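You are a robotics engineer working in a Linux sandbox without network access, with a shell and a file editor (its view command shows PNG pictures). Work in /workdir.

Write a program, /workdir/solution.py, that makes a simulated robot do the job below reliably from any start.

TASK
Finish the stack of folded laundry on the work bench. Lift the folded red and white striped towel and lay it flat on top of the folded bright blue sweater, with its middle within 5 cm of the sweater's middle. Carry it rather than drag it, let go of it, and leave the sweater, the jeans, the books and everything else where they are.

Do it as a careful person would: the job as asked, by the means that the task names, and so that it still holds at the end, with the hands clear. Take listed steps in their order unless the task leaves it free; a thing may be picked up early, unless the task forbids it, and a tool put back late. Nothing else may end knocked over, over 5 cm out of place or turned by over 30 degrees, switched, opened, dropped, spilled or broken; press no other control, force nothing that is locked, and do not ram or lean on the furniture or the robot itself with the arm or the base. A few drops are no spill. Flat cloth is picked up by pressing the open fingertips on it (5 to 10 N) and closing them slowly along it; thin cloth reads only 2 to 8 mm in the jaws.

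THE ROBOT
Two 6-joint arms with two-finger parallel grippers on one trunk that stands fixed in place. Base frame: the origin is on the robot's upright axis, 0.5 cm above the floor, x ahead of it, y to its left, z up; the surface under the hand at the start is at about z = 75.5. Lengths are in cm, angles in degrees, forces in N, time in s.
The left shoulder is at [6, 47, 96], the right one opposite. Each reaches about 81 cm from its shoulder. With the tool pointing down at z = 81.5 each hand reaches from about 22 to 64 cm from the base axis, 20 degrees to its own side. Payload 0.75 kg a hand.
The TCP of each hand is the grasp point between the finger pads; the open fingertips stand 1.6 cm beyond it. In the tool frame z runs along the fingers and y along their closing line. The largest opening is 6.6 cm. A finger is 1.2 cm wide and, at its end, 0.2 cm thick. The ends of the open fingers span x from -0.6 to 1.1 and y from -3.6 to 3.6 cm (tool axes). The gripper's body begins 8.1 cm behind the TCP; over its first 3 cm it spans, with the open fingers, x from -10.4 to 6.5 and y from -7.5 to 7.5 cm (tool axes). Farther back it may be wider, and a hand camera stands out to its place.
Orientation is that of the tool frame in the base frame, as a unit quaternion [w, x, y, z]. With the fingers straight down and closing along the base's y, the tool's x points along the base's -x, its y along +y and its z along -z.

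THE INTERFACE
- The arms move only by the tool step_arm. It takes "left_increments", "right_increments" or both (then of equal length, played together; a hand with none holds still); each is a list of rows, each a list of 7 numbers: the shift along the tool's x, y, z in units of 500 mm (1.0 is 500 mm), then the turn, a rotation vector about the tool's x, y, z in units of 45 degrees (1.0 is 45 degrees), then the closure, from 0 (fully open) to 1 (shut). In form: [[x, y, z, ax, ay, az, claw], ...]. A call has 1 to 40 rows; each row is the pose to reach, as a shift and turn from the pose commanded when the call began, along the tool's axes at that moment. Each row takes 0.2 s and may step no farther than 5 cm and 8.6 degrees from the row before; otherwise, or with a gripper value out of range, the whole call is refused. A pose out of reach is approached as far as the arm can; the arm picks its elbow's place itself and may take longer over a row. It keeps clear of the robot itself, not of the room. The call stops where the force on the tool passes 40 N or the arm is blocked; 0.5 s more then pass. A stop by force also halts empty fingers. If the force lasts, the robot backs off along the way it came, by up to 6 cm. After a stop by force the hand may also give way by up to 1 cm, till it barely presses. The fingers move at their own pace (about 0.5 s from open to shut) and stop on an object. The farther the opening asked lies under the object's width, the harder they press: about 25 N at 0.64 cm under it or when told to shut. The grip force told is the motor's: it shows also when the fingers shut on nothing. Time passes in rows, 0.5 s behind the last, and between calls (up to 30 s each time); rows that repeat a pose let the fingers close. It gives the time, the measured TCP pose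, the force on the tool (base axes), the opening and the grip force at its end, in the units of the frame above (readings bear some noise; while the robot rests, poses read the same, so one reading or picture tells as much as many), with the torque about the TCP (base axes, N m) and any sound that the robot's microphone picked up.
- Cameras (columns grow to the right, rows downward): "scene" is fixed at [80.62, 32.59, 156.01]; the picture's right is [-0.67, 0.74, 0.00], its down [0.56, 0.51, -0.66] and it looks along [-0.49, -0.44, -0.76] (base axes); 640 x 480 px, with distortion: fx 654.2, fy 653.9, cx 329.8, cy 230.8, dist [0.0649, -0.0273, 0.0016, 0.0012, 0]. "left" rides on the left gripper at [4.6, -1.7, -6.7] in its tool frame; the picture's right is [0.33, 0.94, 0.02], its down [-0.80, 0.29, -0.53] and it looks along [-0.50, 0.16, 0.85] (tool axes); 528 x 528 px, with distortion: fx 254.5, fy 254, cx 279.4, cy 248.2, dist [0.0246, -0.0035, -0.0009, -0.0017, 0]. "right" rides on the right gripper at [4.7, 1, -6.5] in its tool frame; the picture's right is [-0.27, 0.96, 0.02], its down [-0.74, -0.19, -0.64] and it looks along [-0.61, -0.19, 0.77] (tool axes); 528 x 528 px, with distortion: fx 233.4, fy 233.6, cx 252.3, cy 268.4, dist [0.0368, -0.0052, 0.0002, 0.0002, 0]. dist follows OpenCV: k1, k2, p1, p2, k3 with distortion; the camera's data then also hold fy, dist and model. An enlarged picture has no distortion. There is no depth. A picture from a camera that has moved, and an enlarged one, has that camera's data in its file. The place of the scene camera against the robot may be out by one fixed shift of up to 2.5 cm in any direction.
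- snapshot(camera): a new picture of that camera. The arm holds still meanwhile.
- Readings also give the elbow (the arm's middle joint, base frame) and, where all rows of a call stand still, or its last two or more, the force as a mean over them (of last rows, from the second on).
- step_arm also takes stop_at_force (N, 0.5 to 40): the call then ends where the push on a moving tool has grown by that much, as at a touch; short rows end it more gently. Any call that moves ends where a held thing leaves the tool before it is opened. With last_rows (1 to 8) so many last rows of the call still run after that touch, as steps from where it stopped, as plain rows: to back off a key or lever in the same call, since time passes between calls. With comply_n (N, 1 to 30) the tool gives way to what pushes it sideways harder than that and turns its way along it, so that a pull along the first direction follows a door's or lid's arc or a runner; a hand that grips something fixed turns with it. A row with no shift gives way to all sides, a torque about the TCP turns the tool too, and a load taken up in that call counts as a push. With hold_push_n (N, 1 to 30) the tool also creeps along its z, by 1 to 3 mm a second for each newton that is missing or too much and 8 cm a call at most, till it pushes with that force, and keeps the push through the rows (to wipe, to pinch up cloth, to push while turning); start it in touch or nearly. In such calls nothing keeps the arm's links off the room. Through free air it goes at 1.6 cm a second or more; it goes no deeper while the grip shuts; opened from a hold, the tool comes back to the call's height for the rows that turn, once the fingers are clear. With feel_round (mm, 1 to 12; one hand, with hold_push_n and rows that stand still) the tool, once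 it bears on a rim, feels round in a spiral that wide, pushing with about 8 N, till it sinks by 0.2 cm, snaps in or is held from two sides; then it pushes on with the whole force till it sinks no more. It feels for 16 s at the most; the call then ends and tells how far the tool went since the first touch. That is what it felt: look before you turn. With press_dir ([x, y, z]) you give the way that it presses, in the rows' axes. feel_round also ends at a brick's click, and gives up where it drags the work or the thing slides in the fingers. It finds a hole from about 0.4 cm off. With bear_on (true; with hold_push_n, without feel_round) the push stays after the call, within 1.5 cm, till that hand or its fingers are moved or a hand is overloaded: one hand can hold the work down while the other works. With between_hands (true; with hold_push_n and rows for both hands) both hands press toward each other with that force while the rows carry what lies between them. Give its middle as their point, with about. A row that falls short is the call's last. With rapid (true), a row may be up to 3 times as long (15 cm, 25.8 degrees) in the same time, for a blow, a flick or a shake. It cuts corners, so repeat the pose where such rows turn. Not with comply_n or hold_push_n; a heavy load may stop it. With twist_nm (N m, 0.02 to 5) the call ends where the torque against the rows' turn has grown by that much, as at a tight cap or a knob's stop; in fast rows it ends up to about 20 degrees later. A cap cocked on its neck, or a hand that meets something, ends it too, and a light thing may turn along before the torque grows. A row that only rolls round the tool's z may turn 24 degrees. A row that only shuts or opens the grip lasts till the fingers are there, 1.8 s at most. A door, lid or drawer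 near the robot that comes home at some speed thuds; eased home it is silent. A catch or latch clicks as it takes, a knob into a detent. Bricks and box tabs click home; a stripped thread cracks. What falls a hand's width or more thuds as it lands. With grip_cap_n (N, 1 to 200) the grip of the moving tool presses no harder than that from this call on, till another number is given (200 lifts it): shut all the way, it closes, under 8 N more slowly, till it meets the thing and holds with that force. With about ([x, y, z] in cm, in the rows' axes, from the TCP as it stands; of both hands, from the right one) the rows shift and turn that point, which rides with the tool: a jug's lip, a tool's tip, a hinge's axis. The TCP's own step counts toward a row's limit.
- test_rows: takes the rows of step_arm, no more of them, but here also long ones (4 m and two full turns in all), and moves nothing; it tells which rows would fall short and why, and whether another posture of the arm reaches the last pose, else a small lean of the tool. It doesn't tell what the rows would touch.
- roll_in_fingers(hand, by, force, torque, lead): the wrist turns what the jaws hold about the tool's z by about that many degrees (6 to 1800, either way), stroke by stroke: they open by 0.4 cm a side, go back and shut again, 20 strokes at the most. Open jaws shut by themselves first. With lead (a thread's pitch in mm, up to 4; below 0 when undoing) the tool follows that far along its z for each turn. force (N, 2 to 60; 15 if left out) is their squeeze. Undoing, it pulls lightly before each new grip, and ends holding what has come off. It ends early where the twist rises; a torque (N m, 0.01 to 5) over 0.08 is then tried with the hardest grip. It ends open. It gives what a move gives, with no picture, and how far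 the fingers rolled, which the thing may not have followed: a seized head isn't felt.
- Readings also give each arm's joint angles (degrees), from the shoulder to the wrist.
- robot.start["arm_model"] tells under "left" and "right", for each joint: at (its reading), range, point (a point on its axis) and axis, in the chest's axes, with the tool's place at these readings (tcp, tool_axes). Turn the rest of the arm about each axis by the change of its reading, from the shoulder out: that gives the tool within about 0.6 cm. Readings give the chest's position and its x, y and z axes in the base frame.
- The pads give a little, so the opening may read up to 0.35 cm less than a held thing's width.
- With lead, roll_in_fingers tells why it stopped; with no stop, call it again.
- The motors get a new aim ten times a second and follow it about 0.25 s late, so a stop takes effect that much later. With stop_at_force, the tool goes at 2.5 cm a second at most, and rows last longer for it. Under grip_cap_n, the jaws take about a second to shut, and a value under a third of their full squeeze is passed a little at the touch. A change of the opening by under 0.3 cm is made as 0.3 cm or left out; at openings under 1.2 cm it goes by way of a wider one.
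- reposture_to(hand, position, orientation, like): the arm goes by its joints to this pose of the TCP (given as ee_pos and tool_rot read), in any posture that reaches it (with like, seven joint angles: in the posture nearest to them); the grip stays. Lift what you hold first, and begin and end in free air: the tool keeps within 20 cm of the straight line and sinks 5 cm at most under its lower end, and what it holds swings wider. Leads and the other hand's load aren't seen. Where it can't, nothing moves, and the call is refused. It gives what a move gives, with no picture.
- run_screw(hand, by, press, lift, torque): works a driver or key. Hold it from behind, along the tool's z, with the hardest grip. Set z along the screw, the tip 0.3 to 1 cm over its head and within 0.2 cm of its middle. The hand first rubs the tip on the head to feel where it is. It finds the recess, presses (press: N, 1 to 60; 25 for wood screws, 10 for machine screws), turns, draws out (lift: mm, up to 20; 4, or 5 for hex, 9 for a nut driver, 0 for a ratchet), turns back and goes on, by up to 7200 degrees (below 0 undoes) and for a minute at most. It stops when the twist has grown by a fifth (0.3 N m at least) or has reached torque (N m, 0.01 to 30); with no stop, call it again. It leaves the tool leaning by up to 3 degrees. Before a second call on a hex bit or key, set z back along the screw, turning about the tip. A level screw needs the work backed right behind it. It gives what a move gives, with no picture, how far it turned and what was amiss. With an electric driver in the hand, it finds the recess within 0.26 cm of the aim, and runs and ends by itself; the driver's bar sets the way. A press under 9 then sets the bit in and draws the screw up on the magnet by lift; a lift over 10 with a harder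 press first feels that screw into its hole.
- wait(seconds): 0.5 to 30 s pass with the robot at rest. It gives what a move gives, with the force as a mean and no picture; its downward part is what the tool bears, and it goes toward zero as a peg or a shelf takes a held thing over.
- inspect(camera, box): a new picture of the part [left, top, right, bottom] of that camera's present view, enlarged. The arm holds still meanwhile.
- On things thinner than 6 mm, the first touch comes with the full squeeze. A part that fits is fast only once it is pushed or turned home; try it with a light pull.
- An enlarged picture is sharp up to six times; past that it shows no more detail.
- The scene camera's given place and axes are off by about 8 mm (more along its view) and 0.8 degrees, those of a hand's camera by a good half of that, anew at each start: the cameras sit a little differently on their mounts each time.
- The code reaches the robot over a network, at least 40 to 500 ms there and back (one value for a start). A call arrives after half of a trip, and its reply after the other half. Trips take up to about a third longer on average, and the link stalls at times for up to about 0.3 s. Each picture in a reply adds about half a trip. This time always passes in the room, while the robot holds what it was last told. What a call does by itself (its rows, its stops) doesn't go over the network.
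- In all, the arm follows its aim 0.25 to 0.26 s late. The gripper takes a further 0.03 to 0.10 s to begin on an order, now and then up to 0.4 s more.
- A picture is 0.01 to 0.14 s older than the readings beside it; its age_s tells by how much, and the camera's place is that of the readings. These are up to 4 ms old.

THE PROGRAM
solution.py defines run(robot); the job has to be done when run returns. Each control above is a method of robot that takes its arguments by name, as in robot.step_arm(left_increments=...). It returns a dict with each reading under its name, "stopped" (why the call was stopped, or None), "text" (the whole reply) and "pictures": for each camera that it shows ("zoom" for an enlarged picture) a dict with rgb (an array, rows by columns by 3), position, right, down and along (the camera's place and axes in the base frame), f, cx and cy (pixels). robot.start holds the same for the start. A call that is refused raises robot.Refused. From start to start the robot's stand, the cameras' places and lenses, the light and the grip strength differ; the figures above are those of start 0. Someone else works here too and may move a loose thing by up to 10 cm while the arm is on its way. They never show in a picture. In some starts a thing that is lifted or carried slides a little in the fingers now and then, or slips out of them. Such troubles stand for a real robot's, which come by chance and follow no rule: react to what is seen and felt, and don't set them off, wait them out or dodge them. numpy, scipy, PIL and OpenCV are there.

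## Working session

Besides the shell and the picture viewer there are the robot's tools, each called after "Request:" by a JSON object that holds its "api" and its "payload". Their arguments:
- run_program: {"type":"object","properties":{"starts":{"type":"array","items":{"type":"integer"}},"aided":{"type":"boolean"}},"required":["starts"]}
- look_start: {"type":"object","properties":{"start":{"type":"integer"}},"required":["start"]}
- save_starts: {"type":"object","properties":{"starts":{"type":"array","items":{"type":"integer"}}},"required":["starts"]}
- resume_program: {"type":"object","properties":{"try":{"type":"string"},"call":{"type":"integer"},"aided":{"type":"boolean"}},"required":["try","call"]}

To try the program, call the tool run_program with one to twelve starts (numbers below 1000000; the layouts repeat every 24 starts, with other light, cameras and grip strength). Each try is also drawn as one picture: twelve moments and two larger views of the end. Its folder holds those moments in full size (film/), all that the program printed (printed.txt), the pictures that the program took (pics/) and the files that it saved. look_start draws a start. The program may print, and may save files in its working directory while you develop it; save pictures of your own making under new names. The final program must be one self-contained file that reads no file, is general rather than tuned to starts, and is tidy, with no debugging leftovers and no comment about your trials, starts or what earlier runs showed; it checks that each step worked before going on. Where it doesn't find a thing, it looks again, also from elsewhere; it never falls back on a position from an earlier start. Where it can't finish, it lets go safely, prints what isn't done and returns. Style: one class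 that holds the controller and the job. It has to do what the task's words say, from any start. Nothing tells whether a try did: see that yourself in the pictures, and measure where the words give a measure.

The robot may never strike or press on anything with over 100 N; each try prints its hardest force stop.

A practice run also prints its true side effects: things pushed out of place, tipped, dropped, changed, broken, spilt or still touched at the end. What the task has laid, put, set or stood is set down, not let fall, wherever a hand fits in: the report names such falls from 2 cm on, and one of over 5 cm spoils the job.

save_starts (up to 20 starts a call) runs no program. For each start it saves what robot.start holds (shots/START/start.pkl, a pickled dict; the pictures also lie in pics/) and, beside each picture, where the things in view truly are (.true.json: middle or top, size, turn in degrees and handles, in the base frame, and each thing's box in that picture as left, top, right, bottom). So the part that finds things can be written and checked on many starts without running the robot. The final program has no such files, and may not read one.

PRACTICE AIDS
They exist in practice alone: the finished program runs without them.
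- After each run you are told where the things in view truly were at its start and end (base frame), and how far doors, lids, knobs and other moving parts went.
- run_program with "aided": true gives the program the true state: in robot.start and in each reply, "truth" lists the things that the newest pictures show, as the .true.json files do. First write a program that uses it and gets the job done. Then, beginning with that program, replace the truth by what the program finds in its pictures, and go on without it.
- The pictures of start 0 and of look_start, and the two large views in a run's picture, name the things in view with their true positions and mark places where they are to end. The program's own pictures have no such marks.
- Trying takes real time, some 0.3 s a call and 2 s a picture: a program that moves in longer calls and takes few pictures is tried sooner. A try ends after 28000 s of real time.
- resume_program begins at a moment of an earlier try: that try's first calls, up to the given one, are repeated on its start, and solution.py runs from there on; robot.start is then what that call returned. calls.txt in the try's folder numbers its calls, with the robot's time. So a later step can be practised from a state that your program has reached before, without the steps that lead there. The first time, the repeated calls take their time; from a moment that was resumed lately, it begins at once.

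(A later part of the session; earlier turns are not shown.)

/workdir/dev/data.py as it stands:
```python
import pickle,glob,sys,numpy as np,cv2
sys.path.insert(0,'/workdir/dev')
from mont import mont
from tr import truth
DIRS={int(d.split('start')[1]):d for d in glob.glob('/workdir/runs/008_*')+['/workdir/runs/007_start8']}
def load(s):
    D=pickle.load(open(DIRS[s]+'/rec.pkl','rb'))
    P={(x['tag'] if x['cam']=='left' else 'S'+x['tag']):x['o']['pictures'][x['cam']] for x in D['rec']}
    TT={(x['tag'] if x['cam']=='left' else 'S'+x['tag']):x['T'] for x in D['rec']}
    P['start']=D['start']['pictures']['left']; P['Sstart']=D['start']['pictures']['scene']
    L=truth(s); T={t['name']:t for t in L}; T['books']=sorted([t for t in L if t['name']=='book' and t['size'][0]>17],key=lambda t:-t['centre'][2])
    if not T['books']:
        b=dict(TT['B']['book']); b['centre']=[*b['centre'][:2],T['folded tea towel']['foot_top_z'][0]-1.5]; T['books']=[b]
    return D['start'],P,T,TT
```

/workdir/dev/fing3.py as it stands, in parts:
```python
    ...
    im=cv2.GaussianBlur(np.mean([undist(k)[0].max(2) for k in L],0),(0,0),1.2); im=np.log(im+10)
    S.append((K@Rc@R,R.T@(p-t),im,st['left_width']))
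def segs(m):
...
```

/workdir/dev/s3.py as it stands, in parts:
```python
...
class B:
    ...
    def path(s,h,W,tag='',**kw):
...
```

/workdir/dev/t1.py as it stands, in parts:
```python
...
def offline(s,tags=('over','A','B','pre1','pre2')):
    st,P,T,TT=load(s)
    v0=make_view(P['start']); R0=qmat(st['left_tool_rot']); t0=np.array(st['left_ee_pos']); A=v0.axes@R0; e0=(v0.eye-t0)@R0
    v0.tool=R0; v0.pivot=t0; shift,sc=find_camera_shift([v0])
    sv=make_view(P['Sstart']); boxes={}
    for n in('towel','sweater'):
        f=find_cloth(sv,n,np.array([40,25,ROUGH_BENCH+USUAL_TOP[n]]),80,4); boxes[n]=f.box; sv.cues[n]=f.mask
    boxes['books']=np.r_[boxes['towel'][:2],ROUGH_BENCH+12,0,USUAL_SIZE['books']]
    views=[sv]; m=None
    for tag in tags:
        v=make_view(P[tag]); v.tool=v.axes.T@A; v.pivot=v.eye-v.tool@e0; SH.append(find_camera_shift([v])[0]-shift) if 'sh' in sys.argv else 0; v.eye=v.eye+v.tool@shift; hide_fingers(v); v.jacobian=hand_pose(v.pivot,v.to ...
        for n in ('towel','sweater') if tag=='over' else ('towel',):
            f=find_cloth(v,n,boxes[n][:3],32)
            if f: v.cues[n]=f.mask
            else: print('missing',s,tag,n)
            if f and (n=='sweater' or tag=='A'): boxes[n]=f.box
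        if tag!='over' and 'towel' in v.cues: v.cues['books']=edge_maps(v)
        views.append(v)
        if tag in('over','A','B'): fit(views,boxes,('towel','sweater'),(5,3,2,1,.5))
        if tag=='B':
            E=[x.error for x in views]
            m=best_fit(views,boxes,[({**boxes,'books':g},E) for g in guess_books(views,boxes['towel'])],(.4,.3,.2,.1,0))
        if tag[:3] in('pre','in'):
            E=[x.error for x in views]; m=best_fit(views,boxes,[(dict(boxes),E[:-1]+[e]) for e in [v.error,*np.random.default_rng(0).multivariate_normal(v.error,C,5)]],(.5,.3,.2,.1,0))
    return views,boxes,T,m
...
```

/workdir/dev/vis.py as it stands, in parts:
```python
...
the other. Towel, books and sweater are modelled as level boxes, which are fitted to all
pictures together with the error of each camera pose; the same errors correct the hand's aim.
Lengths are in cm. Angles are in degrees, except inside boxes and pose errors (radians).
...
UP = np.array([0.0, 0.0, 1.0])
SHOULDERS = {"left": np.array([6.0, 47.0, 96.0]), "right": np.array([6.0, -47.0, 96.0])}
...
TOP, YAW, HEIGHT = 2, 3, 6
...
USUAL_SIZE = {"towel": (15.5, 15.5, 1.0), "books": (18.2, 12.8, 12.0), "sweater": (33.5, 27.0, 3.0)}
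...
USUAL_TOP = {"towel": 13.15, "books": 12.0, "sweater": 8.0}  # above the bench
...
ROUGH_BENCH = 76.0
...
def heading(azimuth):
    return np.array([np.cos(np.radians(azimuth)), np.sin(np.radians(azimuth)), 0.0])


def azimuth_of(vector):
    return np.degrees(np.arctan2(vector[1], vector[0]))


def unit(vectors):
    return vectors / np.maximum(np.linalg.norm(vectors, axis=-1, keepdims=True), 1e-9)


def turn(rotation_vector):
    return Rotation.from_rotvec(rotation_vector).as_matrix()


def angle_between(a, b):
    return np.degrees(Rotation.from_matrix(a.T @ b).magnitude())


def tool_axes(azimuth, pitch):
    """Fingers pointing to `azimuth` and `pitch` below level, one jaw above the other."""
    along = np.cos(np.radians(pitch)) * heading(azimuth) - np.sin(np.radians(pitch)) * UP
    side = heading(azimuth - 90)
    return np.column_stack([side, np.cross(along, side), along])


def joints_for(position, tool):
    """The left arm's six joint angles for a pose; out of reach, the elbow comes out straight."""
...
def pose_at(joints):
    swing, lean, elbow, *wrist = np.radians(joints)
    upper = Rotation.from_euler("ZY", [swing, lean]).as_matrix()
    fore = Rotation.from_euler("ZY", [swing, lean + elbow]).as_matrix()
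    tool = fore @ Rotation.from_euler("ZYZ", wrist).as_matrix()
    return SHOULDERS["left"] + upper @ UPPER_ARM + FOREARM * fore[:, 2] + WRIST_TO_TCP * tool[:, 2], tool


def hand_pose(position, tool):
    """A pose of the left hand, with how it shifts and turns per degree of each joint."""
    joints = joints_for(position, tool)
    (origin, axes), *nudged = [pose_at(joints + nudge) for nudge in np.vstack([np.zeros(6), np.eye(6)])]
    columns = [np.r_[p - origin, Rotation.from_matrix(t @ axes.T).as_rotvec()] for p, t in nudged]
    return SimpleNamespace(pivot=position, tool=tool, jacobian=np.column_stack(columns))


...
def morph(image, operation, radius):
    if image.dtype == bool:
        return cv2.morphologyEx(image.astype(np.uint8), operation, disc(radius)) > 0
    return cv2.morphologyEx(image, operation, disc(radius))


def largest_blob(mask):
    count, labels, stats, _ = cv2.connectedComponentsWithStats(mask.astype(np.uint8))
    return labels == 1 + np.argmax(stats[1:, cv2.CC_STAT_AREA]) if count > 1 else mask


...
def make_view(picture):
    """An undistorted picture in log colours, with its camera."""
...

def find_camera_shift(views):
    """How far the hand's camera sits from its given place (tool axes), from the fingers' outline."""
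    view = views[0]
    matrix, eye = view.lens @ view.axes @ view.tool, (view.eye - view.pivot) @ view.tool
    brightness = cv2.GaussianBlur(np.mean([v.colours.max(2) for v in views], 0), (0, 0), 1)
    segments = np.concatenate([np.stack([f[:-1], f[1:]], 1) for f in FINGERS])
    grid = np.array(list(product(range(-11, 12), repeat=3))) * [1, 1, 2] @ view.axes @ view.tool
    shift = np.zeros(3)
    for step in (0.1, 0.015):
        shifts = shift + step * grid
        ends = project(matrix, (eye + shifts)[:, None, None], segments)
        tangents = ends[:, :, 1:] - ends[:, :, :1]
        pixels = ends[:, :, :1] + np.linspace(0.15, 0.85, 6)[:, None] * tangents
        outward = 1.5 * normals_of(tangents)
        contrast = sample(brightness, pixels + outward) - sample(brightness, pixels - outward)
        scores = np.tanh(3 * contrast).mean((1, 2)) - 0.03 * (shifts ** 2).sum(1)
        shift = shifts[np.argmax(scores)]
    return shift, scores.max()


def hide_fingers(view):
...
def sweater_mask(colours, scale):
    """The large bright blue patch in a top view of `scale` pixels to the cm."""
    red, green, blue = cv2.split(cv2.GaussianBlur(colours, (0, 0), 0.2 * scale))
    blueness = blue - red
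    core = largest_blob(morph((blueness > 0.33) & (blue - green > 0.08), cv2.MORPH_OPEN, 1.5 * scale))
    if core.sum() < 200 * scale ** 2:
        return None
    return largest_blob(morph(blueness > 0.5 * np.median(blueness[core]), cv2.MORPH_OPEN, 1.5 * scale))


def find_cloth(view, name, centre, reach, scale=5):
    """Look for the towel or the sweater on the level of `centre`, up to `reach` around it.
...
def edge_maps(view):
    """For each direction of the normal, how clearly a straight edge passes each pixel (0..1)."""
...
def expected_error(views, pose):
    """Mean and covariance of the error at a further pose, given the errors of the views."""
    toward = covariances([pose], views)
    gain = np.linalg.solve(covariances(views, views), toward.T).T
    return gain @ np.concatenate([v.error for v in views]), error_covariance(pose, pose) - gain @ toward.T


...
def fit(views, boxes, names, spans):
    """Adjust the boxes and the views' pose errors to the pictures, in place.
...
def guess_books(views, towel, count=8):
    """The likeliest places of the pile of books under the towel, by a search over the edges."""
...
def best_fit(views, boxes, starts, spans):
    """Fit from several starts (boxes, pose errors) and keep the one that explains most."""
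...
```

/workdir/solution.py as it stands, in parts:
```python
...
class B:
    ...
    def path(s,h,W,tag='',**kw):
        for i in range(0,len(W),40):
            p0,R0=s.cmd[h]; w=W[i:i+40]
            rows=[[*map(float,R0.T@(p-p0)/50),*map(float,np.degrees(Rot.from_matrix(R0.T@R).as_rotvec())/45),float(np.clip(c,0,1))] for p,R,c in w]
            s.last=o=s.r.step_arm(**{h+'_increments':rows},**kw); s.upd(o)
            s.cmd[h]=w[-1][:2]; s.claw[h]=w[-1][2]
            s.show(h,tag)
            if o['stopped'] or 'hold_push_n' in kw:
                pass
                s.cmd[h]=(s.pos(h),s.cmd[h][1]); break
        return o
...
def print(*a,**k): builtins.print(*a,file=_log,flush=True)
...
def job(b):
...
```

View /workdir/dev/v.png

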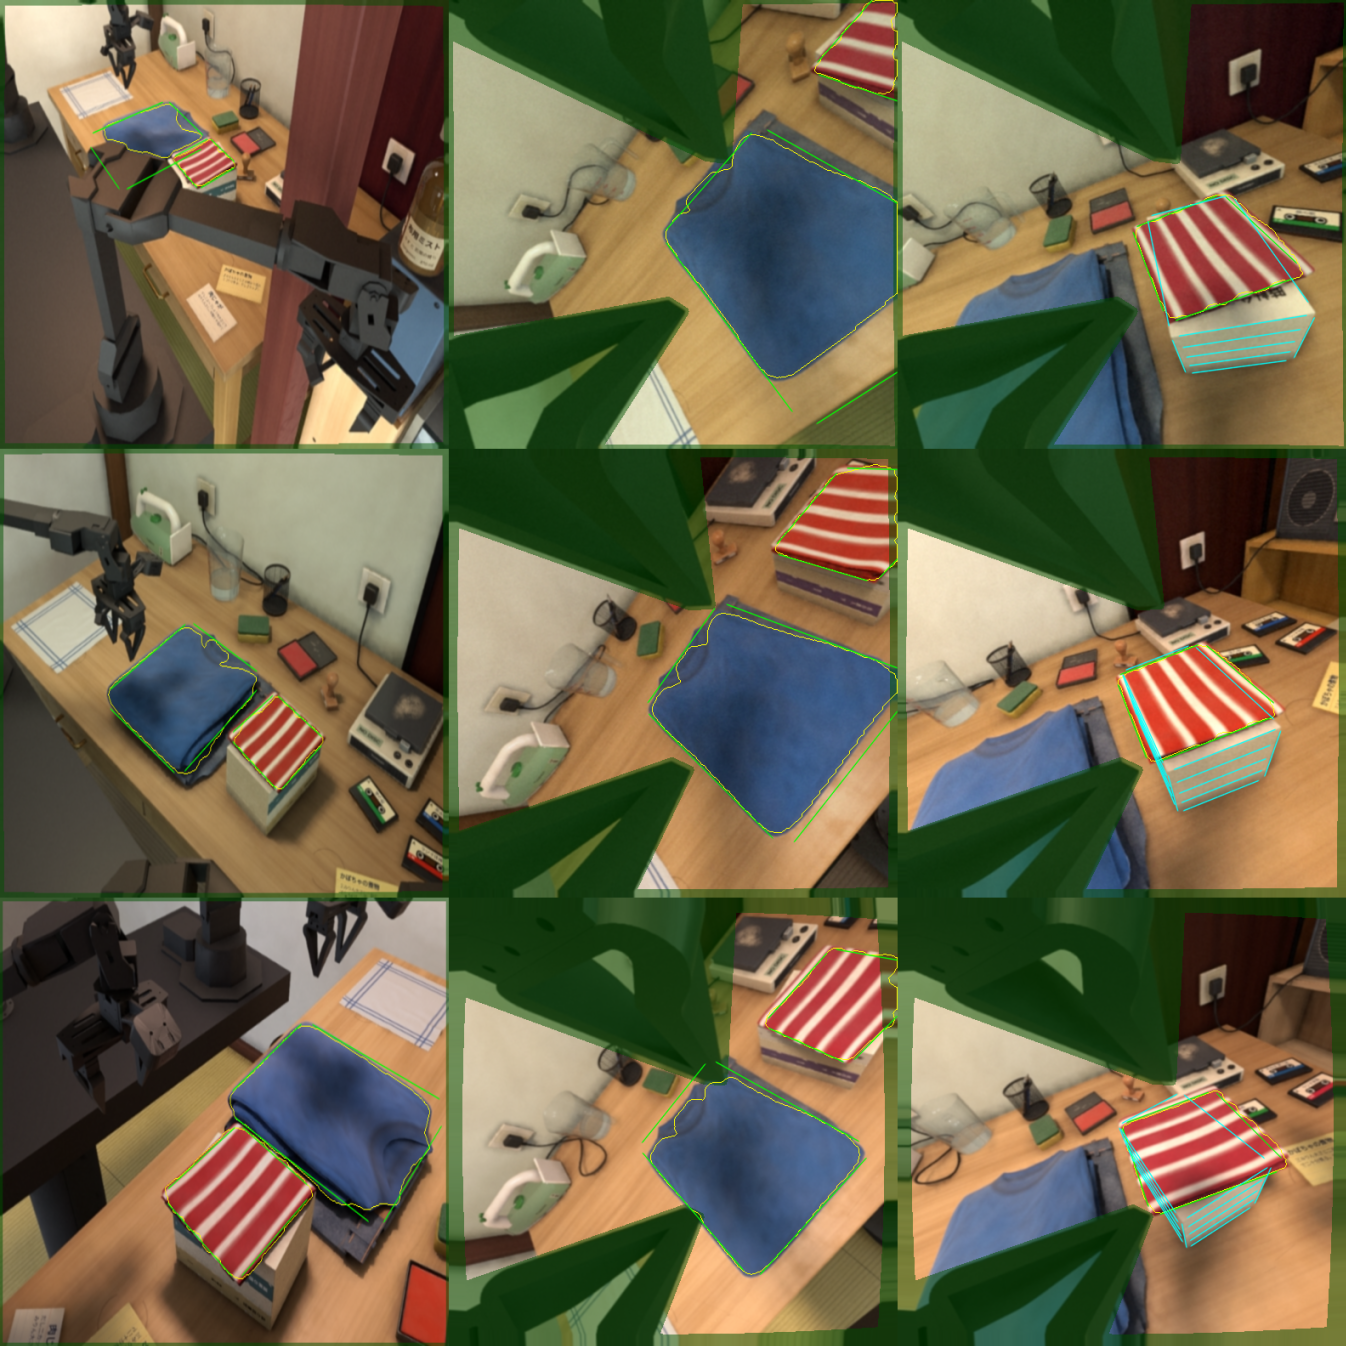

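```bash
cd /workdir; python - <<'E'
s=open('dev/vis.py').read()
s=s.replace('''    return largest_blob(morph(blueness > 0.5 * np.median(blueness[core]), cv2.MORPH_OPEN, 1.5 * scale))
''','''    patch = largest_blob(morph(blueness > 0.45 * np.median(blueness[core]), cv2.MORPH_OPEN, scale))
    hull = cv2.convexHull(cv2.findNonZero(patch.astype(np.uint8)))
    return cv2.fillConvexPoly(patch.astype(np.uint8), hull, 1) > 0
''')
s=s.replace('''def find_camera_shift(views):''','def find_camera_shift(view):').replace("    view = views[0]\n","").replace("np.mean([v.colours.max(2) for v in views], 0)","view.colours.max(2)")
open('dev/vis.py','w').write(s)
s=open('dev/t1.py').read()
s=s.replace("find_camera_shift([v0])","find_camera_shift(v0)").replace("find_camera_shift([v])","find_camera_shift(v)").replace("    views=[sv]","    del sv.cues['sweater']; views=[sv]")
open('dev/t1.py','w').write(s)
E
cat > dev/ctl.py <<'E'


# ---------------------------------------------------------------- planning

LOWER_TIP = np.array([0.3, 3.3, 1.6])  # of the open jaws, tool frame
CAMERA_PLACE = np.array([5.0, -1.4, -6.8])
CLEAR_SIGHT = unit(np.array([-0.33, 0.12, 0.94]))  # from the camera past the fingers, tool axes
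OPENING = 6.6


def crossing(box, origins, direction):
    """Distances along level rays at which they enter and leave a box's footprint (inf: they miss)."""
    axes = turn(box[YAW] * UP)[:, :2]
    starts, steps = (origins - box[:3]) @ axes, direction @ axes + 1e-9
    bounds = (np.array([-0.5, 0.5])[:, None, None] * box[4:6] - starts) / steps
    entry, leave = bounds.min(0).max(1), bounds.max(0).min(1)
    return np.where(entry < leave, entry, 1e3), leave


def plan_grip(towel, books, azimuths, offsets):
    """Where the lower fingertip gets deepest under the towel without touching the books."""
    best = None
    for azimuth in azimuths:
        forward, side = heading(azimuth), heading(azimuth + 90)
        origins = towel[:3] + offsets[:, None] * side
        entries, exits = zip(*(crossing(towel, origins + s * side, forward) for s in (-0.9, 0.9)))
        stop = np.min([crossing(books, origins + s * side, forward)[0] for s in (-0.55, 0.55)], 0) - 0.15
        entry = np.max(entries, 0)
        ends = np.min([stop, entry + 1.8, *exits], 0)
        merits = np.log(np.maximum(ends - entry + 0.4, 1e-3)) - (offsets / 7) ** 2
        i = np.argmax(merits)
        depth = ends[i] - entry[i]
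        for pitch in (22, 15):
            tip = origins[i] + ends[i] * forward
            tip[2] = books[TOP] - 0.6 - depth * np.tan(np.radians(pitch))
            tool = tool_axes(azimuth, pitch)
            _, lean, elbow, twist, bend, _ = joints_for(tip - tool @ LOWER_TIP, tool)
            if depth < -0.2 or lean > 68 or elbow < 25 or twist > 10 or bend > 110:
                continue
            merit = merits[i] - max(0, 55 - elbow) / 40 - max(0, 25 - bend) / 30 - (22 - pitch) / 25
            if best is None or merit > best.merit:
                best = SimpleNamespace(merit=merit, tip=tip, azimuth=azimuth, pitch=pitch,
                                       offset=offsets[i], depth=depth)
    if best is None:
        raise RuntimeError("no overhanging edge of the towel is within reach")
    return best


def plan_look(target, azimuth, pitch, distance):
    """The comfortable hand pose nearest to the wished one from which its camera sees `target`."""
    changes = product(range(-60, 61, 10), range(-30, 16, 5), range(0, 25, 3))
    for swing, tilt, back in sorted(changes, key=lambda change: np.linalg.norm(np.divide(change, (20, 10, 6)))):
        tool = tool_axes(azimuth + swing, pitch + tilt)
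        position = target - tool @ (CAMERA_PLACE + (distance + back) * CLEAR_SIGHT)
        _, lean, elbow, twist, bend, _ = joints_for(position, tool)
        if pitch + tilt >= 20 and lean < 60 and 50 < elbow < 135 and 15 < bend < 115:
            return position, tool
    raise RuntimeError("the hand cannot get to a place to look from")


# ---------------------------------------------------------------- the job

class TowelStacker:
    """Controls the arms and does the job."""

    def __init__(self, robot):
        self.robot = robot
        self.readings = robot.start
        self.aims = {hand: self.read_pose(hand) for hand in SHOULDERS}
        self.openings = dict.fromkeys(SHOULDERS, OPENING)
        self.camera_shift, self.shift_score = np.zeros(3), 0.5
        self.views = []
        self.boxes = {}
        self.random = np.random.default_rng(0)

    # Moving

    def read_pose(self, hand="left"):
        w, x, y, z = self.readings[hand + "_tool_rot"]
        return np.array(self.readings[hand + "_ee_pos"], float), Rotation.from_quat([x, y, z, w]).as_matrix()

    def follow(self, waypoints, hand="left"):
        """Pass through waypoints (position, tool axes, opening) and come to rest at the last."""
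        waypoints = waypoints + waypoints[-1:]
        for first in range(0, len(waypoints), 40):
            part = waypoints[first:first + 40]
            origin, axes = self.aims[hand]
            rows = [np.r_[(position - origin) @ axes / 50,
                          Rotation.from_matrix(axes.T @ tool).as_rotvec(degrees=True) / 45,
                          np.clip(1 - opening / OPENING, 0, 1)].tolist() for position, tool, opening in part]
            self.readings = self.robot.step_arm(**{hand + "_increments": rows})
            if self.readings["stopped"]:
                self.aims[hand] = self.read_pose(hand)
                raise RuntimeError(f"the {hand} arm stopped: {self.readings['stopped']}")
            self.aims[hand], self.openings[hand] = part[-1][:2], part[-1][2]

    def move(self, position, tool, step=2.0, opening=None, rows=2, hand="left"):
        """Move the commanded pose along a straight line, by `step` cm a row."""
        origin, axes = self.aims[hand]
        rotation = Rotation.from_matrix(tool @ axes.T).as_rotvec()
        before = self.openings[hand]
        change = 0 if opening is None else opening - before
        count = int(np.ceil(max(rows, np.linalg.norm(position - origin) / step, angle_between(axes, tool) / 4)))
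        self.follow([(origin + share * (position - origin), turn(share * rotation) @ axes, before + share * change)
                     for share in np.arange(1, count + 1) / count], hand)

    def swing(self, position, tool):
        """Move the left arm evenly in its joints."""
        start, end = joints_for(*self.aims["left"]), joints_for(position, tool)
        for count in range(3, 200):
            poses = [pose_at(joints) for joints in np.linspace(start, end, count)]
            if all(np.linalg.norm(a[0] - b[0]) < 3 and angle_between(a[1], b[1]) < 7
                   for a, b in zip(poses, poses[1:])):
                break
        floor = [-np.inf, -np.inf, min(poses[0][0][2], position[2])]
        self.follow([(np.maximum(p, floor), axes, self.openings["left"]) for p, axes in poses[1:]])

    def reading_for(self, tip, azimuth, pitch, opening=OPENING):
        """What the left hand has to read for its lower fingertip to be truly at `tip`."""
        true_tool = tool = tool_axes(azimuth, pitch)
        true_position = position = tip - tool @ (LOWER_TIP * [1, opening / OPENING, 1])
        for _ in range(2):
            error, _ = expected_error(self.views, hand_pose(position, tool))
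            position, tool = true_position - error[:3], turn(-error[3:]) @ true_tool
        return position, tool

    def reach(self, position, tool, step=1.0, opening=None, tolerance=0.3):
        """Move till the readings show the position, making up for what the soft joints fall short."""
        lag = self.aims["left"][0] - self.read_pose()[0]
        self.move(position + lag * (np.linalg.norm(position - self.read_pose()[0]) < 5), tool, step, opening)
        for _ in range(4):
            miss = position - self.read_pose()[0]
            if np.linalg.norm(miss) < tolerance:
                break
            if np.linalg.norm(self.aims["left"][0] + miss - position) > 5:
                raise RuntimeError("the hand does not get where it should")
            self.move(self.aims["left"][0] + 0.8 * miss, tool, step)

    # Looking

    def take_view(self, camera, calibrate=False):
        view = make_view(self.robot.snapshot(camera=camera)["pictures"][camera])
        if camera == "left":
            vars(view).update(vars(hand_pose(*self.read_pose())))
            if calibrate:
                shift, score = find_camera_shift(view)
                if score > self.shift_score:
                    self.camera_shift, self.shift_score = shift, score
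            view.eye = view.eye + view.tool @ self.camera_shift
            hide_fingers(view)
        if self.views:
            view.error, view.doubt = expected_error(self.views, view)
        return view

    def find_roughly(self):
        """Find towel and sweater, if need be with the hand raised and swung to other places."""
        for swing in (None, -60, -25, 10, 45):
            if swing is not None:
                self.swing(*pose_at([swing, 5, 65, 0, 85, -90]))
            for camera in ("scene", "left"):
                view = self.take_view(camera, calibrate=True)
                for name in ("towel", "sweater"):
                    centre = np.array([40, 25, ROUGH_BENCH + USUAL_TOP[name]])
                    found = None if name in self.boxes else find_cloth(view, name, centre, 80, 4)
                    if found:
                        self.boxes[name] = found.box
            if len(self.boxes) == 2:
                self.boxes["books"] = np.r_[self.boxes["towel"][:4], USUAL_SIZE["books"]]
                return
        raise RuntimeError("the towel or the sweater is nowhere to be seen")

    def clear_right_hand(self):
        """Draw the right hand in toward its shoulder if it hangs near the towel."""
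        position, tool = self.aims["right"]
        outward = (position - SHOULDERS["right"]) * [1, 1, 0]
        if np.linalg.norm((position - self.boxes["towel"][:3])[:2]) < 40 and np.linalg.norm(outward) > 26:
            self.move(position - outward + 24 * unit(outward), tool, step=2.5, hand="right")

    def toward_towel(self):
        return azimuth_of(self.boxes["towel"] - self.boxes["sweater"])

    def look_at(self, name, azimuth, pitch, distance):
        """Add a view that has the towel or the sweater in its middle, and refit the cloth."""
        for attempt in range(3):
            target = self.boxes[name][:3]
            self.swing(*plan_look(target, azimuth, pitch, distance))
            view = self.take_view("left", calibrate=pitch > 60)
            found = find_cloth(view, name, target, 40)
            if found and np.linalg.norm(found.box[:3] - target) < 6 and found.share > 0.6:
                view.cues[name] = found.mask
                self.views.append(view)
                return found.box
            if found:
                self.boxes[name] = found.box
            else:
                azimuth, pitch, distance = azimuth + 10, pitch + 5, distance + 5
        raise RuntimeError(f"the hand's camera does not find the {name}")

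    def survey(self):
        """Measure sweater, towel and books from three sides."""
        azimuth = self.toward_towel()
        self.boxes["sweater"] = self.look_at("sweater", azimuth + 25, 75, 42)
        self.boxes["towel"] = self.look_at("towel", azimuth + 40, 45, 30)
        fit(self.views, self.boxes, ("towel", "sweater"), (3, 2, 1, 0.5))
        self.look_at("towel", azimuth, 27, 27)
        fit(self.views, self.boxes, ("towel", "sweater"), (3, 2, 1, 0.5))
        for view in self.views[-2:]:
            view.cues["books"] = edge_maps(view)
        errors = [view.error for view in self.views]
        starts = [({**self.boxes, "books": guess}, errors) for guess in guess_books(self.views, self.boxes["towel"])]
        self.check_match(best_fit(self.views, self.boxes, starts, (0.4, 0.3, 0.2, 0.1, 0)))

    def check_match(self, matched):
        newest = len(self.views) - 1
        if matched[newest, "books"] < 22 or matched[newest, "towel"] < 12:
            raise RuntimeError("towel and books do not lie as measured")

    def look_closely(self):
        """Refine the fit, and with it the hand's aim, by a picture from where the hand is."""
        view = self.take_view("left")
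        found = find_cloth(view, "towel", self.boxes["towel"][:3], 30)
        if not found:
            raise RuntimeError("the towel is no longer where it was")
        view.cues["towel"] = found.mask
        view.cues["books"] = edge_maps(view)
        errors = [earlier.error for earlier in self.views]
        guesses = [view.error, *self.random.multivariate_normal(view.error, view.doubt, 5)]
        self.views.append(view)
        starts = [(dict(self.boxes), errors + [guess]) for guess in guesses]
        self.check_match(best_fit(self.views, self.boxes, starts, (0.5, 0.3, 0.2, 0.1, 0)))

    # The steps

    def check_held(self):
        if self.readings["left_width"] < 0.2:
            raise RuntimeError("the towel is not in the jaws")

    def grip_towel(self):
        """Slide the lower finger under the overhanging edge and shut the jaws."""
        azimuths, offsets = self.toward_towel() + np.arange(-20, 101, 5), np.arange(-7, 7.1, 0.25)
        grip = plan_grip(self.boxes["towel"], self.boxes["books"], azimuths, offsets)
        forward = heading(grip.azimuth)
        self.swing(*self.reading_for(grip.tip - 10 * forward + 5 * UP, grip.azimuth, grip.pitch))
        self.look_closely()
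        grip = plan_grip(self.boxes["towel"], self.boxes["books"], [grip.azimuth], offsets)
        self.reach(*self.reading_for(grip.tip - 6 * forward, grip.azimuth, grip.pitch), tolerance=1)
        self.reach(*self.reading_for(grip.tip - 3.5 * forward, grip.azimuth, grip.pitch), step=0.5)
        self.look_closely()
        grip = plan_grip(self.boxes["towel"], self.boxes["books"], [grip.azimuth], np.array([grip.offset]))
        self.reach(*self.reading_for(grip.tip - 0.5 * forward, grip.azimuth, grip.pitch), step=0.5, tolerance=0.5)
        self.reach(*self.reading_for(grip.tip, grip.azimuth, grip.pitch), step=0.2, tolerance=0.25)
        self.move(*self.aims["left"], opening=0, rows=8)
        self.move(*self.aims["left"])
        self.check_held()
        return grip

    def carry_towel(self, grip):
        """Lift the towel clear of the books and bring it over the sweater; returns the fingertip's place."""
        towel, sweater = self.boxes["towel"], self.boxes["sweater"]
        tip = grip.tip - tool_axes(grip.azimuth, grip.pitch)[:, 1] * (OPENING - 1) / 2
        middle = (towel[:3] - tip) * [1, 1, 0]
        tip[2] = max(self.boxes["books"][TOP] + 4.5, self.sweater_top() + 7.5)
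        self.reach(*self.reading_for(tip, grip.azimuth, 9, 1), step=0.7, tolerance=0.7)
        self.check_held()
        across = np.degrees(sweater[YAW]) + 90
        azimuth = self.toward_towel() + (across - self.toward_towel() + 90) % 180 - 90
        tip = np.r_[sweater[:2], tip[2]] - turn(np.radians(azimuth - grip.azimuth) * UP) @ middle
        self.reach(*self.reading_for(tip, azimuth, 9, 1), step=1.5, tolerance=0.7)
        self.check_held()
        return tip, azimuth

    def sweater_top(self):
        return self.boxes["sweater"][TOP] + 1.0

    def lay_towel(self, tip, azimuth):
        """Set the far edge down, then open and tip the lower finger out from under the near edge."""
        spot = np.r_[tip[:2], self.sweater_top()]
        self.reach(*self.reading_for(spot + 3.0 * UP, azimuth, 14, 1), tolerance=0.4)
        for pitch, height, opening in ((24, 2.8, 3.0), (40, 1.6, 5.0), (60, 1.0, OPENING)):
            self.reach(*self.reading_for(spot + height * UP, azimuth, pitch, opening), opening=opening, tolerance=0.5)
        self.reach(*self.reading_for(spot - 3.5 * heading(azimuth) + 1.3 * UP, azimuth, 60), step=0.5, tolerance=1)
        self.move(*self.reading_for(spot - 5 * heading(azimuth) + 12 * UP, azimuth, 60))

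    def measure_result(self):
        """The distance between the middles of towel and sweater, seen from above."""
        sweater = self.look_at("sweater", self.toward_towel() + 25, 75, 42)
        found = find_cloth(self.views[-1], "towel", sweater[:3] + 2 * UP, 45)
        return np.linalg.norm((found.box - sweater)[:2]) if found else np.inf

    def run(self):
        self.find_roughly()
        self.clear_right_hand()
        self.survey()
        self.lay_towel(*self.carry_towel(self.grip_towel()))
        print(f"The towel lies {self.measure_result():.1f} cm from the sweater's middle.")


def run(robot):
    TowelStacker(robot).run()
E
cat > dev/wrap.py <<'E'


import pickle, sys, traceback
np.set_printoptions(precision=2, suppress=True, linewidth=200)
class _Proxy:
    def __init__(s, r): s._r = r; s.start = r.start; s.Refused = r.Refused; s.rec = []; s.log = open('log.txt', 'w'); s.job = None
    def say(s, *a): print(*a, file=s.log, flush=True)
    def __getattr__(s, n):
        def f(**k):
            o = getattr(s._r, n)(**k)
            where = '/'.join(x.name for x in traceback.extract_stack() if hasattr(TowelStacker, x.name) and x.name not in ('run', 'follow', 'move'))
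            s.rec.append((n, where, o))
            if n == 'step_arm':
                s.say(f"{o['t']:.1f}", where, o['left_ee_pos'], 'F', np.round(o['left_ft_force']), 'w', o['left_width'], o['stopped'] or '')
            return o
        return f
    def extra(s, tag, cams=('left', 'scene')):
        for c in cams:
            o = s._r.snapshot(camera=c); s.rec.append(('extra', tag, o))
            for t in o.get('truth') or []:
                if 'towel' in t['name'] and 'fold' in t['name']: s.say('TRUE', tag, t['centre'], t['yaw'], t.get('tilt'))
def run(robot):
    p = _Proxy(robot); job = TowelStacker(p)
    def hook(name, after):
        f = getattr(job, name)
        def g(*a, **k):
            r = f(*a, **k); after(r, *a); return r
        setattr(job, name, g)
    hook('grip_towel', lambda r: (p.say('GRIP', r, job.boxes, job.camera_shift, job.shift_score), p.extra('grip', ['left'])))
    hook('carry_towel', lambda r, *a: (p.say('CARRY', r), p.extra('carry')))
    hook('reach', lambda r, *a: p.say('   miss', a[0] - job.read_pose()[0], 'lag', job.aims['left'][0] - job.read_pose()[0], round(angle_between(a[1], job.read_pose()[1]), 1)))
    try: job.run()
    finally: pickle.dump(dict(start=robot.start, rec=p.rec), open('rec.pkl', 'wb'))
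E
cat dev/vis.py dev/ctl.py dev/wrap.py > solution.py; python -c "import solution"; python dev/t1.py | cut -c1-170
```

```text
0 book [ 0.13  0.78 -0.3 ] -0.1 [18.3  12.66 12.13] towel [-0.56  0.31] 0.1 [-1.41 -1.38] sw [-1.32  0.4 ] -4.2 [33.19 26.47] [61, 114, 110, 86] 4.4
1 book [0.68 1.15 0.01] 0.8 [18.23 12.78 11.96] towel [-0.02 -0.09] -0.6 [-0.56 -0.88] sw [-3.92 -0.08] -4.0 [33.5  26.54] [81, 70, 105, 98] 4.4
2 book [ 0.71  0.79 -0.  ] 0.6 [18.37 12.76 11.99] towel [-0.23  0.47] -0.5 [-1.34 -1.51] sw [-4.77  0.2 ] -4.0 [33.5  26.44] [62, 113, 55, 42] 4.2
3 book [-0.27 -0.6  -0.  ] -0.4 [18.34 12.8  12.03] towel [-0.27  0.41] 0.0 [-1.23 -1.31] sw [-4.02  0.24] -4.1 [33.5  26.58] [62, 64, 41, 36] 4.1
4 book [-0.37 -0.17 -0.39] 0.0 [18.3  12.82 11.96] towel [-0.11  0.18] -0.3 [-0.81 -1.21] sw [-1.41  0.45] -4.0 [32.52 26.6 ] [64, 66, 70, 65] 4.2
5 book [-0.14 -0.   -0.33] -0.5 [18.34 12.73 11.95] towel [-0.27  0.06] 0.2 [-0.92 -1.46] sw [-4.6  -0.28] -4.0 [33.5  26.53] [58, 100, 77, 63] 4.1
6 book [-0.35 -0.97 -0.26] -1.3 [18.28 12.76 12.06] towel [-0.8   0.27] 0.2 [-1.87 -1.59] sw [-1.94  0.1 ] -4.2 [32.08 26.6 ] [59, 58, 103, 92] 4.1
7 book [0.94 0.87 0.06] 0.8 [18.29 12.8  11.97] towel [-0.11  0.33] 0.1 [-1.04 -1.12] sw [-4.88  0.11] -4.0 [33.5  26.35] [100, 80, 103, 77] 4.1
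8 book [ 0.27 -0.43 -0.02] -0.4 [18.23 12.68 12.04] towel [-0.34  0.32] -0.2 [-1.05 -1.54] sw [-4.78 -0.28] -4.1 [33.5  26.35] [67, 73, 72, 47] 4.1
9 book [-0.12  0.27 -0.01] 0.0 [18.27 12.83 12.  ] towel [-0.17  0.13] 0.2 [-0.64 -1.11] sw [-0.88  0.27] -4.0 [33.41 26.44] [97, 64, 66, 59] 4.1
11 book [1.11 1.11 0.19] -0.3 [18.14 12.77 12.07] towel [-0.45  0.51] -0.5 [-1.56 -1.84] sw [-5.62  0.8 ] -4.1 [33.5  26.27] [40, 67, 102, 84] 4.2
12 book [-0.14  0.83 -0.26] 0.8 [18.33 12.8  12.02] towel [-0.24  0.05] -1.1 [-0.99 -1.37] sw [-1.52 -1.24] -4.1 [32.1  26.62] [78, 69, 100, 109] 4.1
23 book [ 0.41  0.18 -0.47] -0.1 [18.16 12.75 12.  ] towel [-0.21 -0.04] -1.5 [-1.12 -1.45] sw [-1.39  0.46] -4.1 [32.02 26.78] [105, 75, 80, 57] 4.1
```

Request:
{"api": "run_program", "payload": {"starts": [0,13], "aided": true}}

```text
start 0: the program ran to its end; ended at 68 s after 45 calls; force stops 0; side effects: none; picture: runs/009_start0/film.png
truly, at the start (base frame, cm): folded tea towel middle [51.7, -17.1, 88.4], turned -6.0 degrees; folded sweater middle [51.4, 11.4, 81.5], turned -92.0 degrees; book middle [51.0, -17.6, 86.0], turned 168.0 degrees; book middle [51.0, -17.6, 83.0], turned -12.0 degrees; folded jeans middle [51.2, 7.4, 77.1], turned -92.0 degrees; book middle [51.0, -17.6, 80.0], turned 168.0 degrees; book middle [51.0, -17.6, 77.0], turned -12.0 degrees; recipe card middle [33.5, -47.7, 75.6], turned -90.0 degrees; cassette middle [59.9, -39.1, 76.0], turned -80.0 degrees; recipe card middle [45.3, -50.2, 75.6], turned -90.0 degrees; rubber stamp middle [70.8, -12.2, 79.4], turned -36.0 degrees
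truly, at the end (base frame, cm): folded tea towel middle [50.4, 12.1, 85.7], turned -22.0 degrees; folded sweater middle [51.4, 13.0, 81.0], turned -92.0 degrees; recipe card middle [33.5, -47.7, 75.6], turned -90.0 degrees; book middle [51.0, -17.7, 86.0], turned 167.0 degrees; book middle [51.0, -17.6, 83.0], turned -12.0 degrees; book middle [51.0, -17.6, 80.0], turned 168.0 degrees; folded jeans middle [51.2, 7.4, 77.1], turned -92.0 degrees; recipe card middle [45.3, -50.2, 75.6], turned -90.0 degrees; book middle [51.0, -17.6, 77.0], turned -12.0 degrees
truly, parts that move: disc player play key slides from 0 (shut) to 2 (open) mm: -0 at the start, -0 to -0 on the way, -0 at the end; disc player open catch slides from 0 (shut) to 6 (open) mm: -0 at the start, -0 to -0 on the way, -0 at the end; disc player skip key slides from 0 (shut) to 2 (open) mm: -0 at the start, -0 to -0 on the way, -0 at the end
The towel lies 2.1 cm from the sweater's middle.

start 13: the program ran to its end; ended at 60 s after 35 calls; force stops 0; side effects: none; picture: runs/009_start13/film.png
truly, at the start (base frame, cm): folded tea towel middle [46.5, -10.2, 88.6], turned -92.0 degrees; folded sweater middle [47.2, 16.7, 81.8], turned -92.0 degrees; book middle [46.5, -10.2, 86.4], turned -2.0 degrees; book middle [46.5, -10.2, 83.4], turned -2.0 degrees; book middle [46.5, -10.2, 80.4], turned -2.0 degrees; book middle [46.5, -10.2, 77.4], turned -2.0 degrees; folded jeans middle [47.1, 12.7, 77.4], turned -92.0 degrees; recipe card middle [29.3, -36.2, 76.0], turned -105.0 degrees; cassette middle [49.9, -33.1, 76.3], turned -96.0 degrees; recipe card middle [37.8, -38.5, 76.0], turned -107.0 degrees; right bench drawer middle [43.2, -17.7, 64.4], slid to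 0.0 (shut 0.0, open 32.0); rubber stamp middle [66.6, -14.7, 79.8], turned -123.0 degrees
truly, at the end (base frame, cm): folded tea towel middle [46.3, 15.2, 85.5], turned -89.0 degrees; folded sweater middle [47.2, 16.7, 81.8], turned -92.0 degrees; recipe card middle [29.3, -36.2, 76.0], turned -105.0 degrees; recipe card middle [37.8, -38.5, 76.0], turned -107.0 degrees; book middle [46.5, -10.5, 86.4], turned -2.0 degrees; book middle [46.5, -10.2, 83.4], turned -2.0 degrees; folded jeans middle [47.1, 12.7, 77.4], turned -92.0 degrees; book middle [46.5, -10.2, 80.4], turned -2.0 degrees; cassette middle [49.9, -33.1, 76.3], turned -96.0 degrees; book middle [46.5, -10.2, 77.4], turned -2.0 degrees
truly, parts that move: right bench drawer slides from 0 (shut) to 320 (open) mm: 0 at the start, 0 to 0 on the way, 0 at the end; disc player play key slides from 0 (shut) to 2 (open) mm: -0 at the start, -0 to -0 on the way, -0 at the end; disc player open catch slides from 0 (shut) to 6 (open) mm: -0 at the start, -0 to -0 on the way, -0 at the end
The towel lies 1.9 cm from the sweater's middle.
```

```bash
cd /workdir; cut -c1-150 runs/009_start0/log.txt | tail -62; python - <<'E'
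import sys; sys.path.insert(0,'dev')
from t1 import *
import vis
me=vis.match_edges
def f(v,n,b,sp):
    r=me(v,n,b,sp)
    if n=='sweater': print(sp,b,[round(r[2][abs(r[0][:,k]-x)<1e-6].sum(),1) for k in (0,1) for x in (-.5,.5)],v.error[:3],np.degrees(v.error[3:]))
    return r
vis.match_edges=f
print(offline(8,('over','A'))[2]['folded sweater']['centre'])
E
```

```text
3.0 clear_right_hand [34.02, 9.79, 99.18] F [ 2. -3.  2.] w 6.6 
5.3 survey/look_at/swing [41.43, 18.37, 115.21] F [ -3.   0. -12.] w 6.6 
9.0 survey/look_at/swing [39.15, -4.81, 106.55] F [2. 1. 6.] w 6.6 
10.5 survey/look_at/swing [39.59, -9.04, 106.09] F [-16.  24. -10.] w 6.6 
13.1 survey/look_at/swing [48.25, -2.33, 100.24] F [ 4. -4.  6.] w 6.6 
16.7 grip_towel/swing [48.92, -0.27, 93.06] F [ 17. -11.  -7.] w 6.6 
19.8 grip_towel/reach [50.07, -3.64, 92.11] F [-15.  14.   3.] w 6.6 
21.1 grip_towel/reach [50.35, -3.78, 90.27] F [-9. 10.  6.] w 6.6 
   miss [-0.07 -0.07 -0.38] lag [-0.05 -0.28 -0.47] 0.3
23.2 grip_towel/reach [51.03, -6.37, 89.94] F [-12.  13.   6.] w 6.6 
   miss [0.01 0.11 0.02] lag [-0.04 -0.17 -0.45] 0.2
26.5 grip_towel/reach [51.91, -9.2, 89.98] F [-16.  16.   7.] w 6.6 
   miss [0.02 0.02 0.15] lag [-0.02 -0.14 -0.3 ] 0.4
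28.0 grip_towel/reach [52.13, -9.61, 90.15] F [-16.  17.   7.] w 6.6 
   miss [-0.05 -0.05  0.  ] lag [-0.08 -0.2  -0.3 ] 0.3
31.4 grip_towel [52.19, -9.7, 90.27] F [-6.  7.  4.] w 1.36 
32.6 grip_towel [52.19, -9.7, 90.27] F [-6.  8.  3.] w 1.36 
GRIP namespace(merit=np.float64(0.4840940129517243), tip=array([ 51.21, -10.13,  86.16]), azimuth=np.float64(-72.54076877034203), pitch=22, offset=np.
TRUE grip [51.7, -17.9, 89.4] -8.0 6
34.5 carry_towel/reach [51.88, -9.64, 91.19] F [ 11. -13.  -4.] w 1.19 
35.8 carry_towel/reach [51.77, -9.37, 90.54] F [ 15. -17. -11.] w 1.17 
37.3 carry_towel/reach [51.77, -9.29, 91.82] F [  6.  -6. -10.] w 1.17 
38.5 carry_towel/reach [51.83, -9.39, 92.04] F [ -2.   3. -10.] w 1.17 
   miss [ 0.14 -0.02  0.54] lag [ 0.4  -0.07  3.49] 3.2
43.2 carry_towel/reach [53.09, 18.5, 91.54] F [14. -5. -7.] w 1.17 
44.5 carry_towel/reach [53.11, 18.73, 91.84] F [ 14.  -4. -10.] w 1.17 
45.8 carry_towel/reach [53.09, 18.74, 92.3] F [  5.  -1. -10.] w 1.17 
   miss [ 0.09 -0.08  0.31] lag [0.22 0.   1.78] 2.4
CARRY (array([52.1 , 17.12, 91.81]), np.float64(-90.09084764902741))
TRUE carry [50.6, 10.9, 91.5] -24.0 8
TRUE carry [50.6, 10.9, 91.5] -24.0 8
48.1 lay_towel/reach [53.28, 18.71, 90.21] F [-18.   5.   4.] w 1.17 
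49.4 lay_towel/reach [53.13, 18.59, 88.42] F [-17.   5.   8.] w 1.17 
   miss [ 0.06  0.01 -0.38] lag [ 0.2  -0.07 -0.33] 0.8
50.8 lay_towel/reach [52.94, 18.06, 86.98] F [-1.  1. -9.] w 3.0 
52.1 lay_towel/reach [53.24, 18.02, 88.51] F [ -3.   0. -10.] w 3.0 
53.4 lay_towel/reach [53.28, 18.0, 89.04] F [ 0. -0. -8.] w 3.0 
   miss [-0.09 -0.    0.04] lag [ 0.26 -0.14  1.85] 2.4
55.0 lay_towel/reach [52.94, 16.73, 88.79] F [-2.  2. -9.] w 4.96 
   miss [ 0.2  -0.08  0.18] lag [ 0.46 -0.22  2.03] 2.9
56.9 lay_towel/reach [53.39, 14.73, 90.59] F [-19.  11.  -2.] w 6.6 
58.2 lay_towel/reach [53.4, 14.52, 89.83] F [ 6. -1.  6.] w 6.6 
59.5 lay_towel/reach [53.06, 14.59, 88.84] F [ 6. -1.  5.] w 6.6 
   miss [-0.07  0.08 -0.27] lag [-0.26 -0.06 -0.85] 0.6
61.9 lay_towel/reach [52.67, 17.17, 88.15] F [ 17. -11.   3.] w 6.46 
63.4 lay_towel/reach [53.01, 18.75, 88.03] F [14. -6. -0.] w 6.6 
   miss [ 0.02 -0.54  0.82] lag [0.05 0.24 0.52] 1.0
65.5 lay_towel [52.8, 19.48, 97.63] F [ -3.  -0. -10.] w 6.6 
67.9 measure_result/look_at/swing [39.09, 15.34, 113.67] F [ 4. -3. -5.] w 6.6 
6.6 [46.99 11.03 84.    0.1  33.5  27.    3.  ] [np.float64(6.4), np.float64(9.7), np.float64(8.9), np.float64(9.7)] [0. 0. 0.] [0. 0. 0.]
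4.6 [48.56 11.93 82.81  0.13 32.13 27.02  3.  ] [np.float64(7.8), np.float64(11.0), np.float64(9.8), np.float64(10.5)] [0.42 0.25 0.11] [ 0.41 -1.2   0.87]
3.6 [48.53 11.64 82.78  0.12 32.11 27.1   3.  ] [np.float64(7.6), np.float64(10.9), np.float64(9.7), np.float64(10.6)] [0.37 0.16 0.16] [ 0.06 -1.26  0.47]
2.6 [48.54 11.67 82.76  0.12 32.14 27.1   3.  ] [np.float64(7.5), np.float64(10.8), np.float64(9.6), np.float64(10.5)] [0.37 0.17 0.16] [ 0.11 -1.26  0.46]
2.1 [48.53 11.67 82.75  0.12 32.19 27.12  3.  ] [np.float64(7.4), np.float64(10.6), np.float64(9.5), np.float64(10.4)] [0.35 0.16 0.16] [ 0.13 -1.23  0.37]
6.6 [48.55 11.76 82.75  0.12 32.25 27.11  3.  ] [np.float64(7.8), np.float64(11.0), np.float64(9.9), np.float64(10.6)] [0.36 0.19 0.15] [ 0.23 -1.23  0.41]
4.6 [47.4  10.42 83.5   0.13 31.46 26.65  3.  ] [np.float64(7.7), np.float64(11.0), np.float64(9.6), np.float64(10.5)] [ 0.12 -0.28  0.15] [-1.2  -0.34  0.82]
3.6 [47.43 10.42 83.38  0.13 31.55 26.71  3.  ] [np.float64(7.7), np.float64(11.0), np.float64(9.5), np.float64(10.5)] [ 0.13 -0.25  0.16] [-1.3  -0.29  1.02]
2.6 [47.41 10.42 83.36  0.13 31.59 26.73  3.  ] [np.float64(7.5), np.float64(10.9), np.float64(9.4), np.float64(10.4)] [ 0.12 -0.25  0.16] [-1.29 -0.27  1.02]
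2.1 [47.4  10.43 83.35  0.13 31.67 26.75  3.  ] [np.float64(7.2), np.float64(10.6), np.float64(9.3), np.float64(10.4)] [ 0.12 -0.25  0.16] [-1.29 -0.23  1.07]
[49.5, 9.0, 82.8]
```

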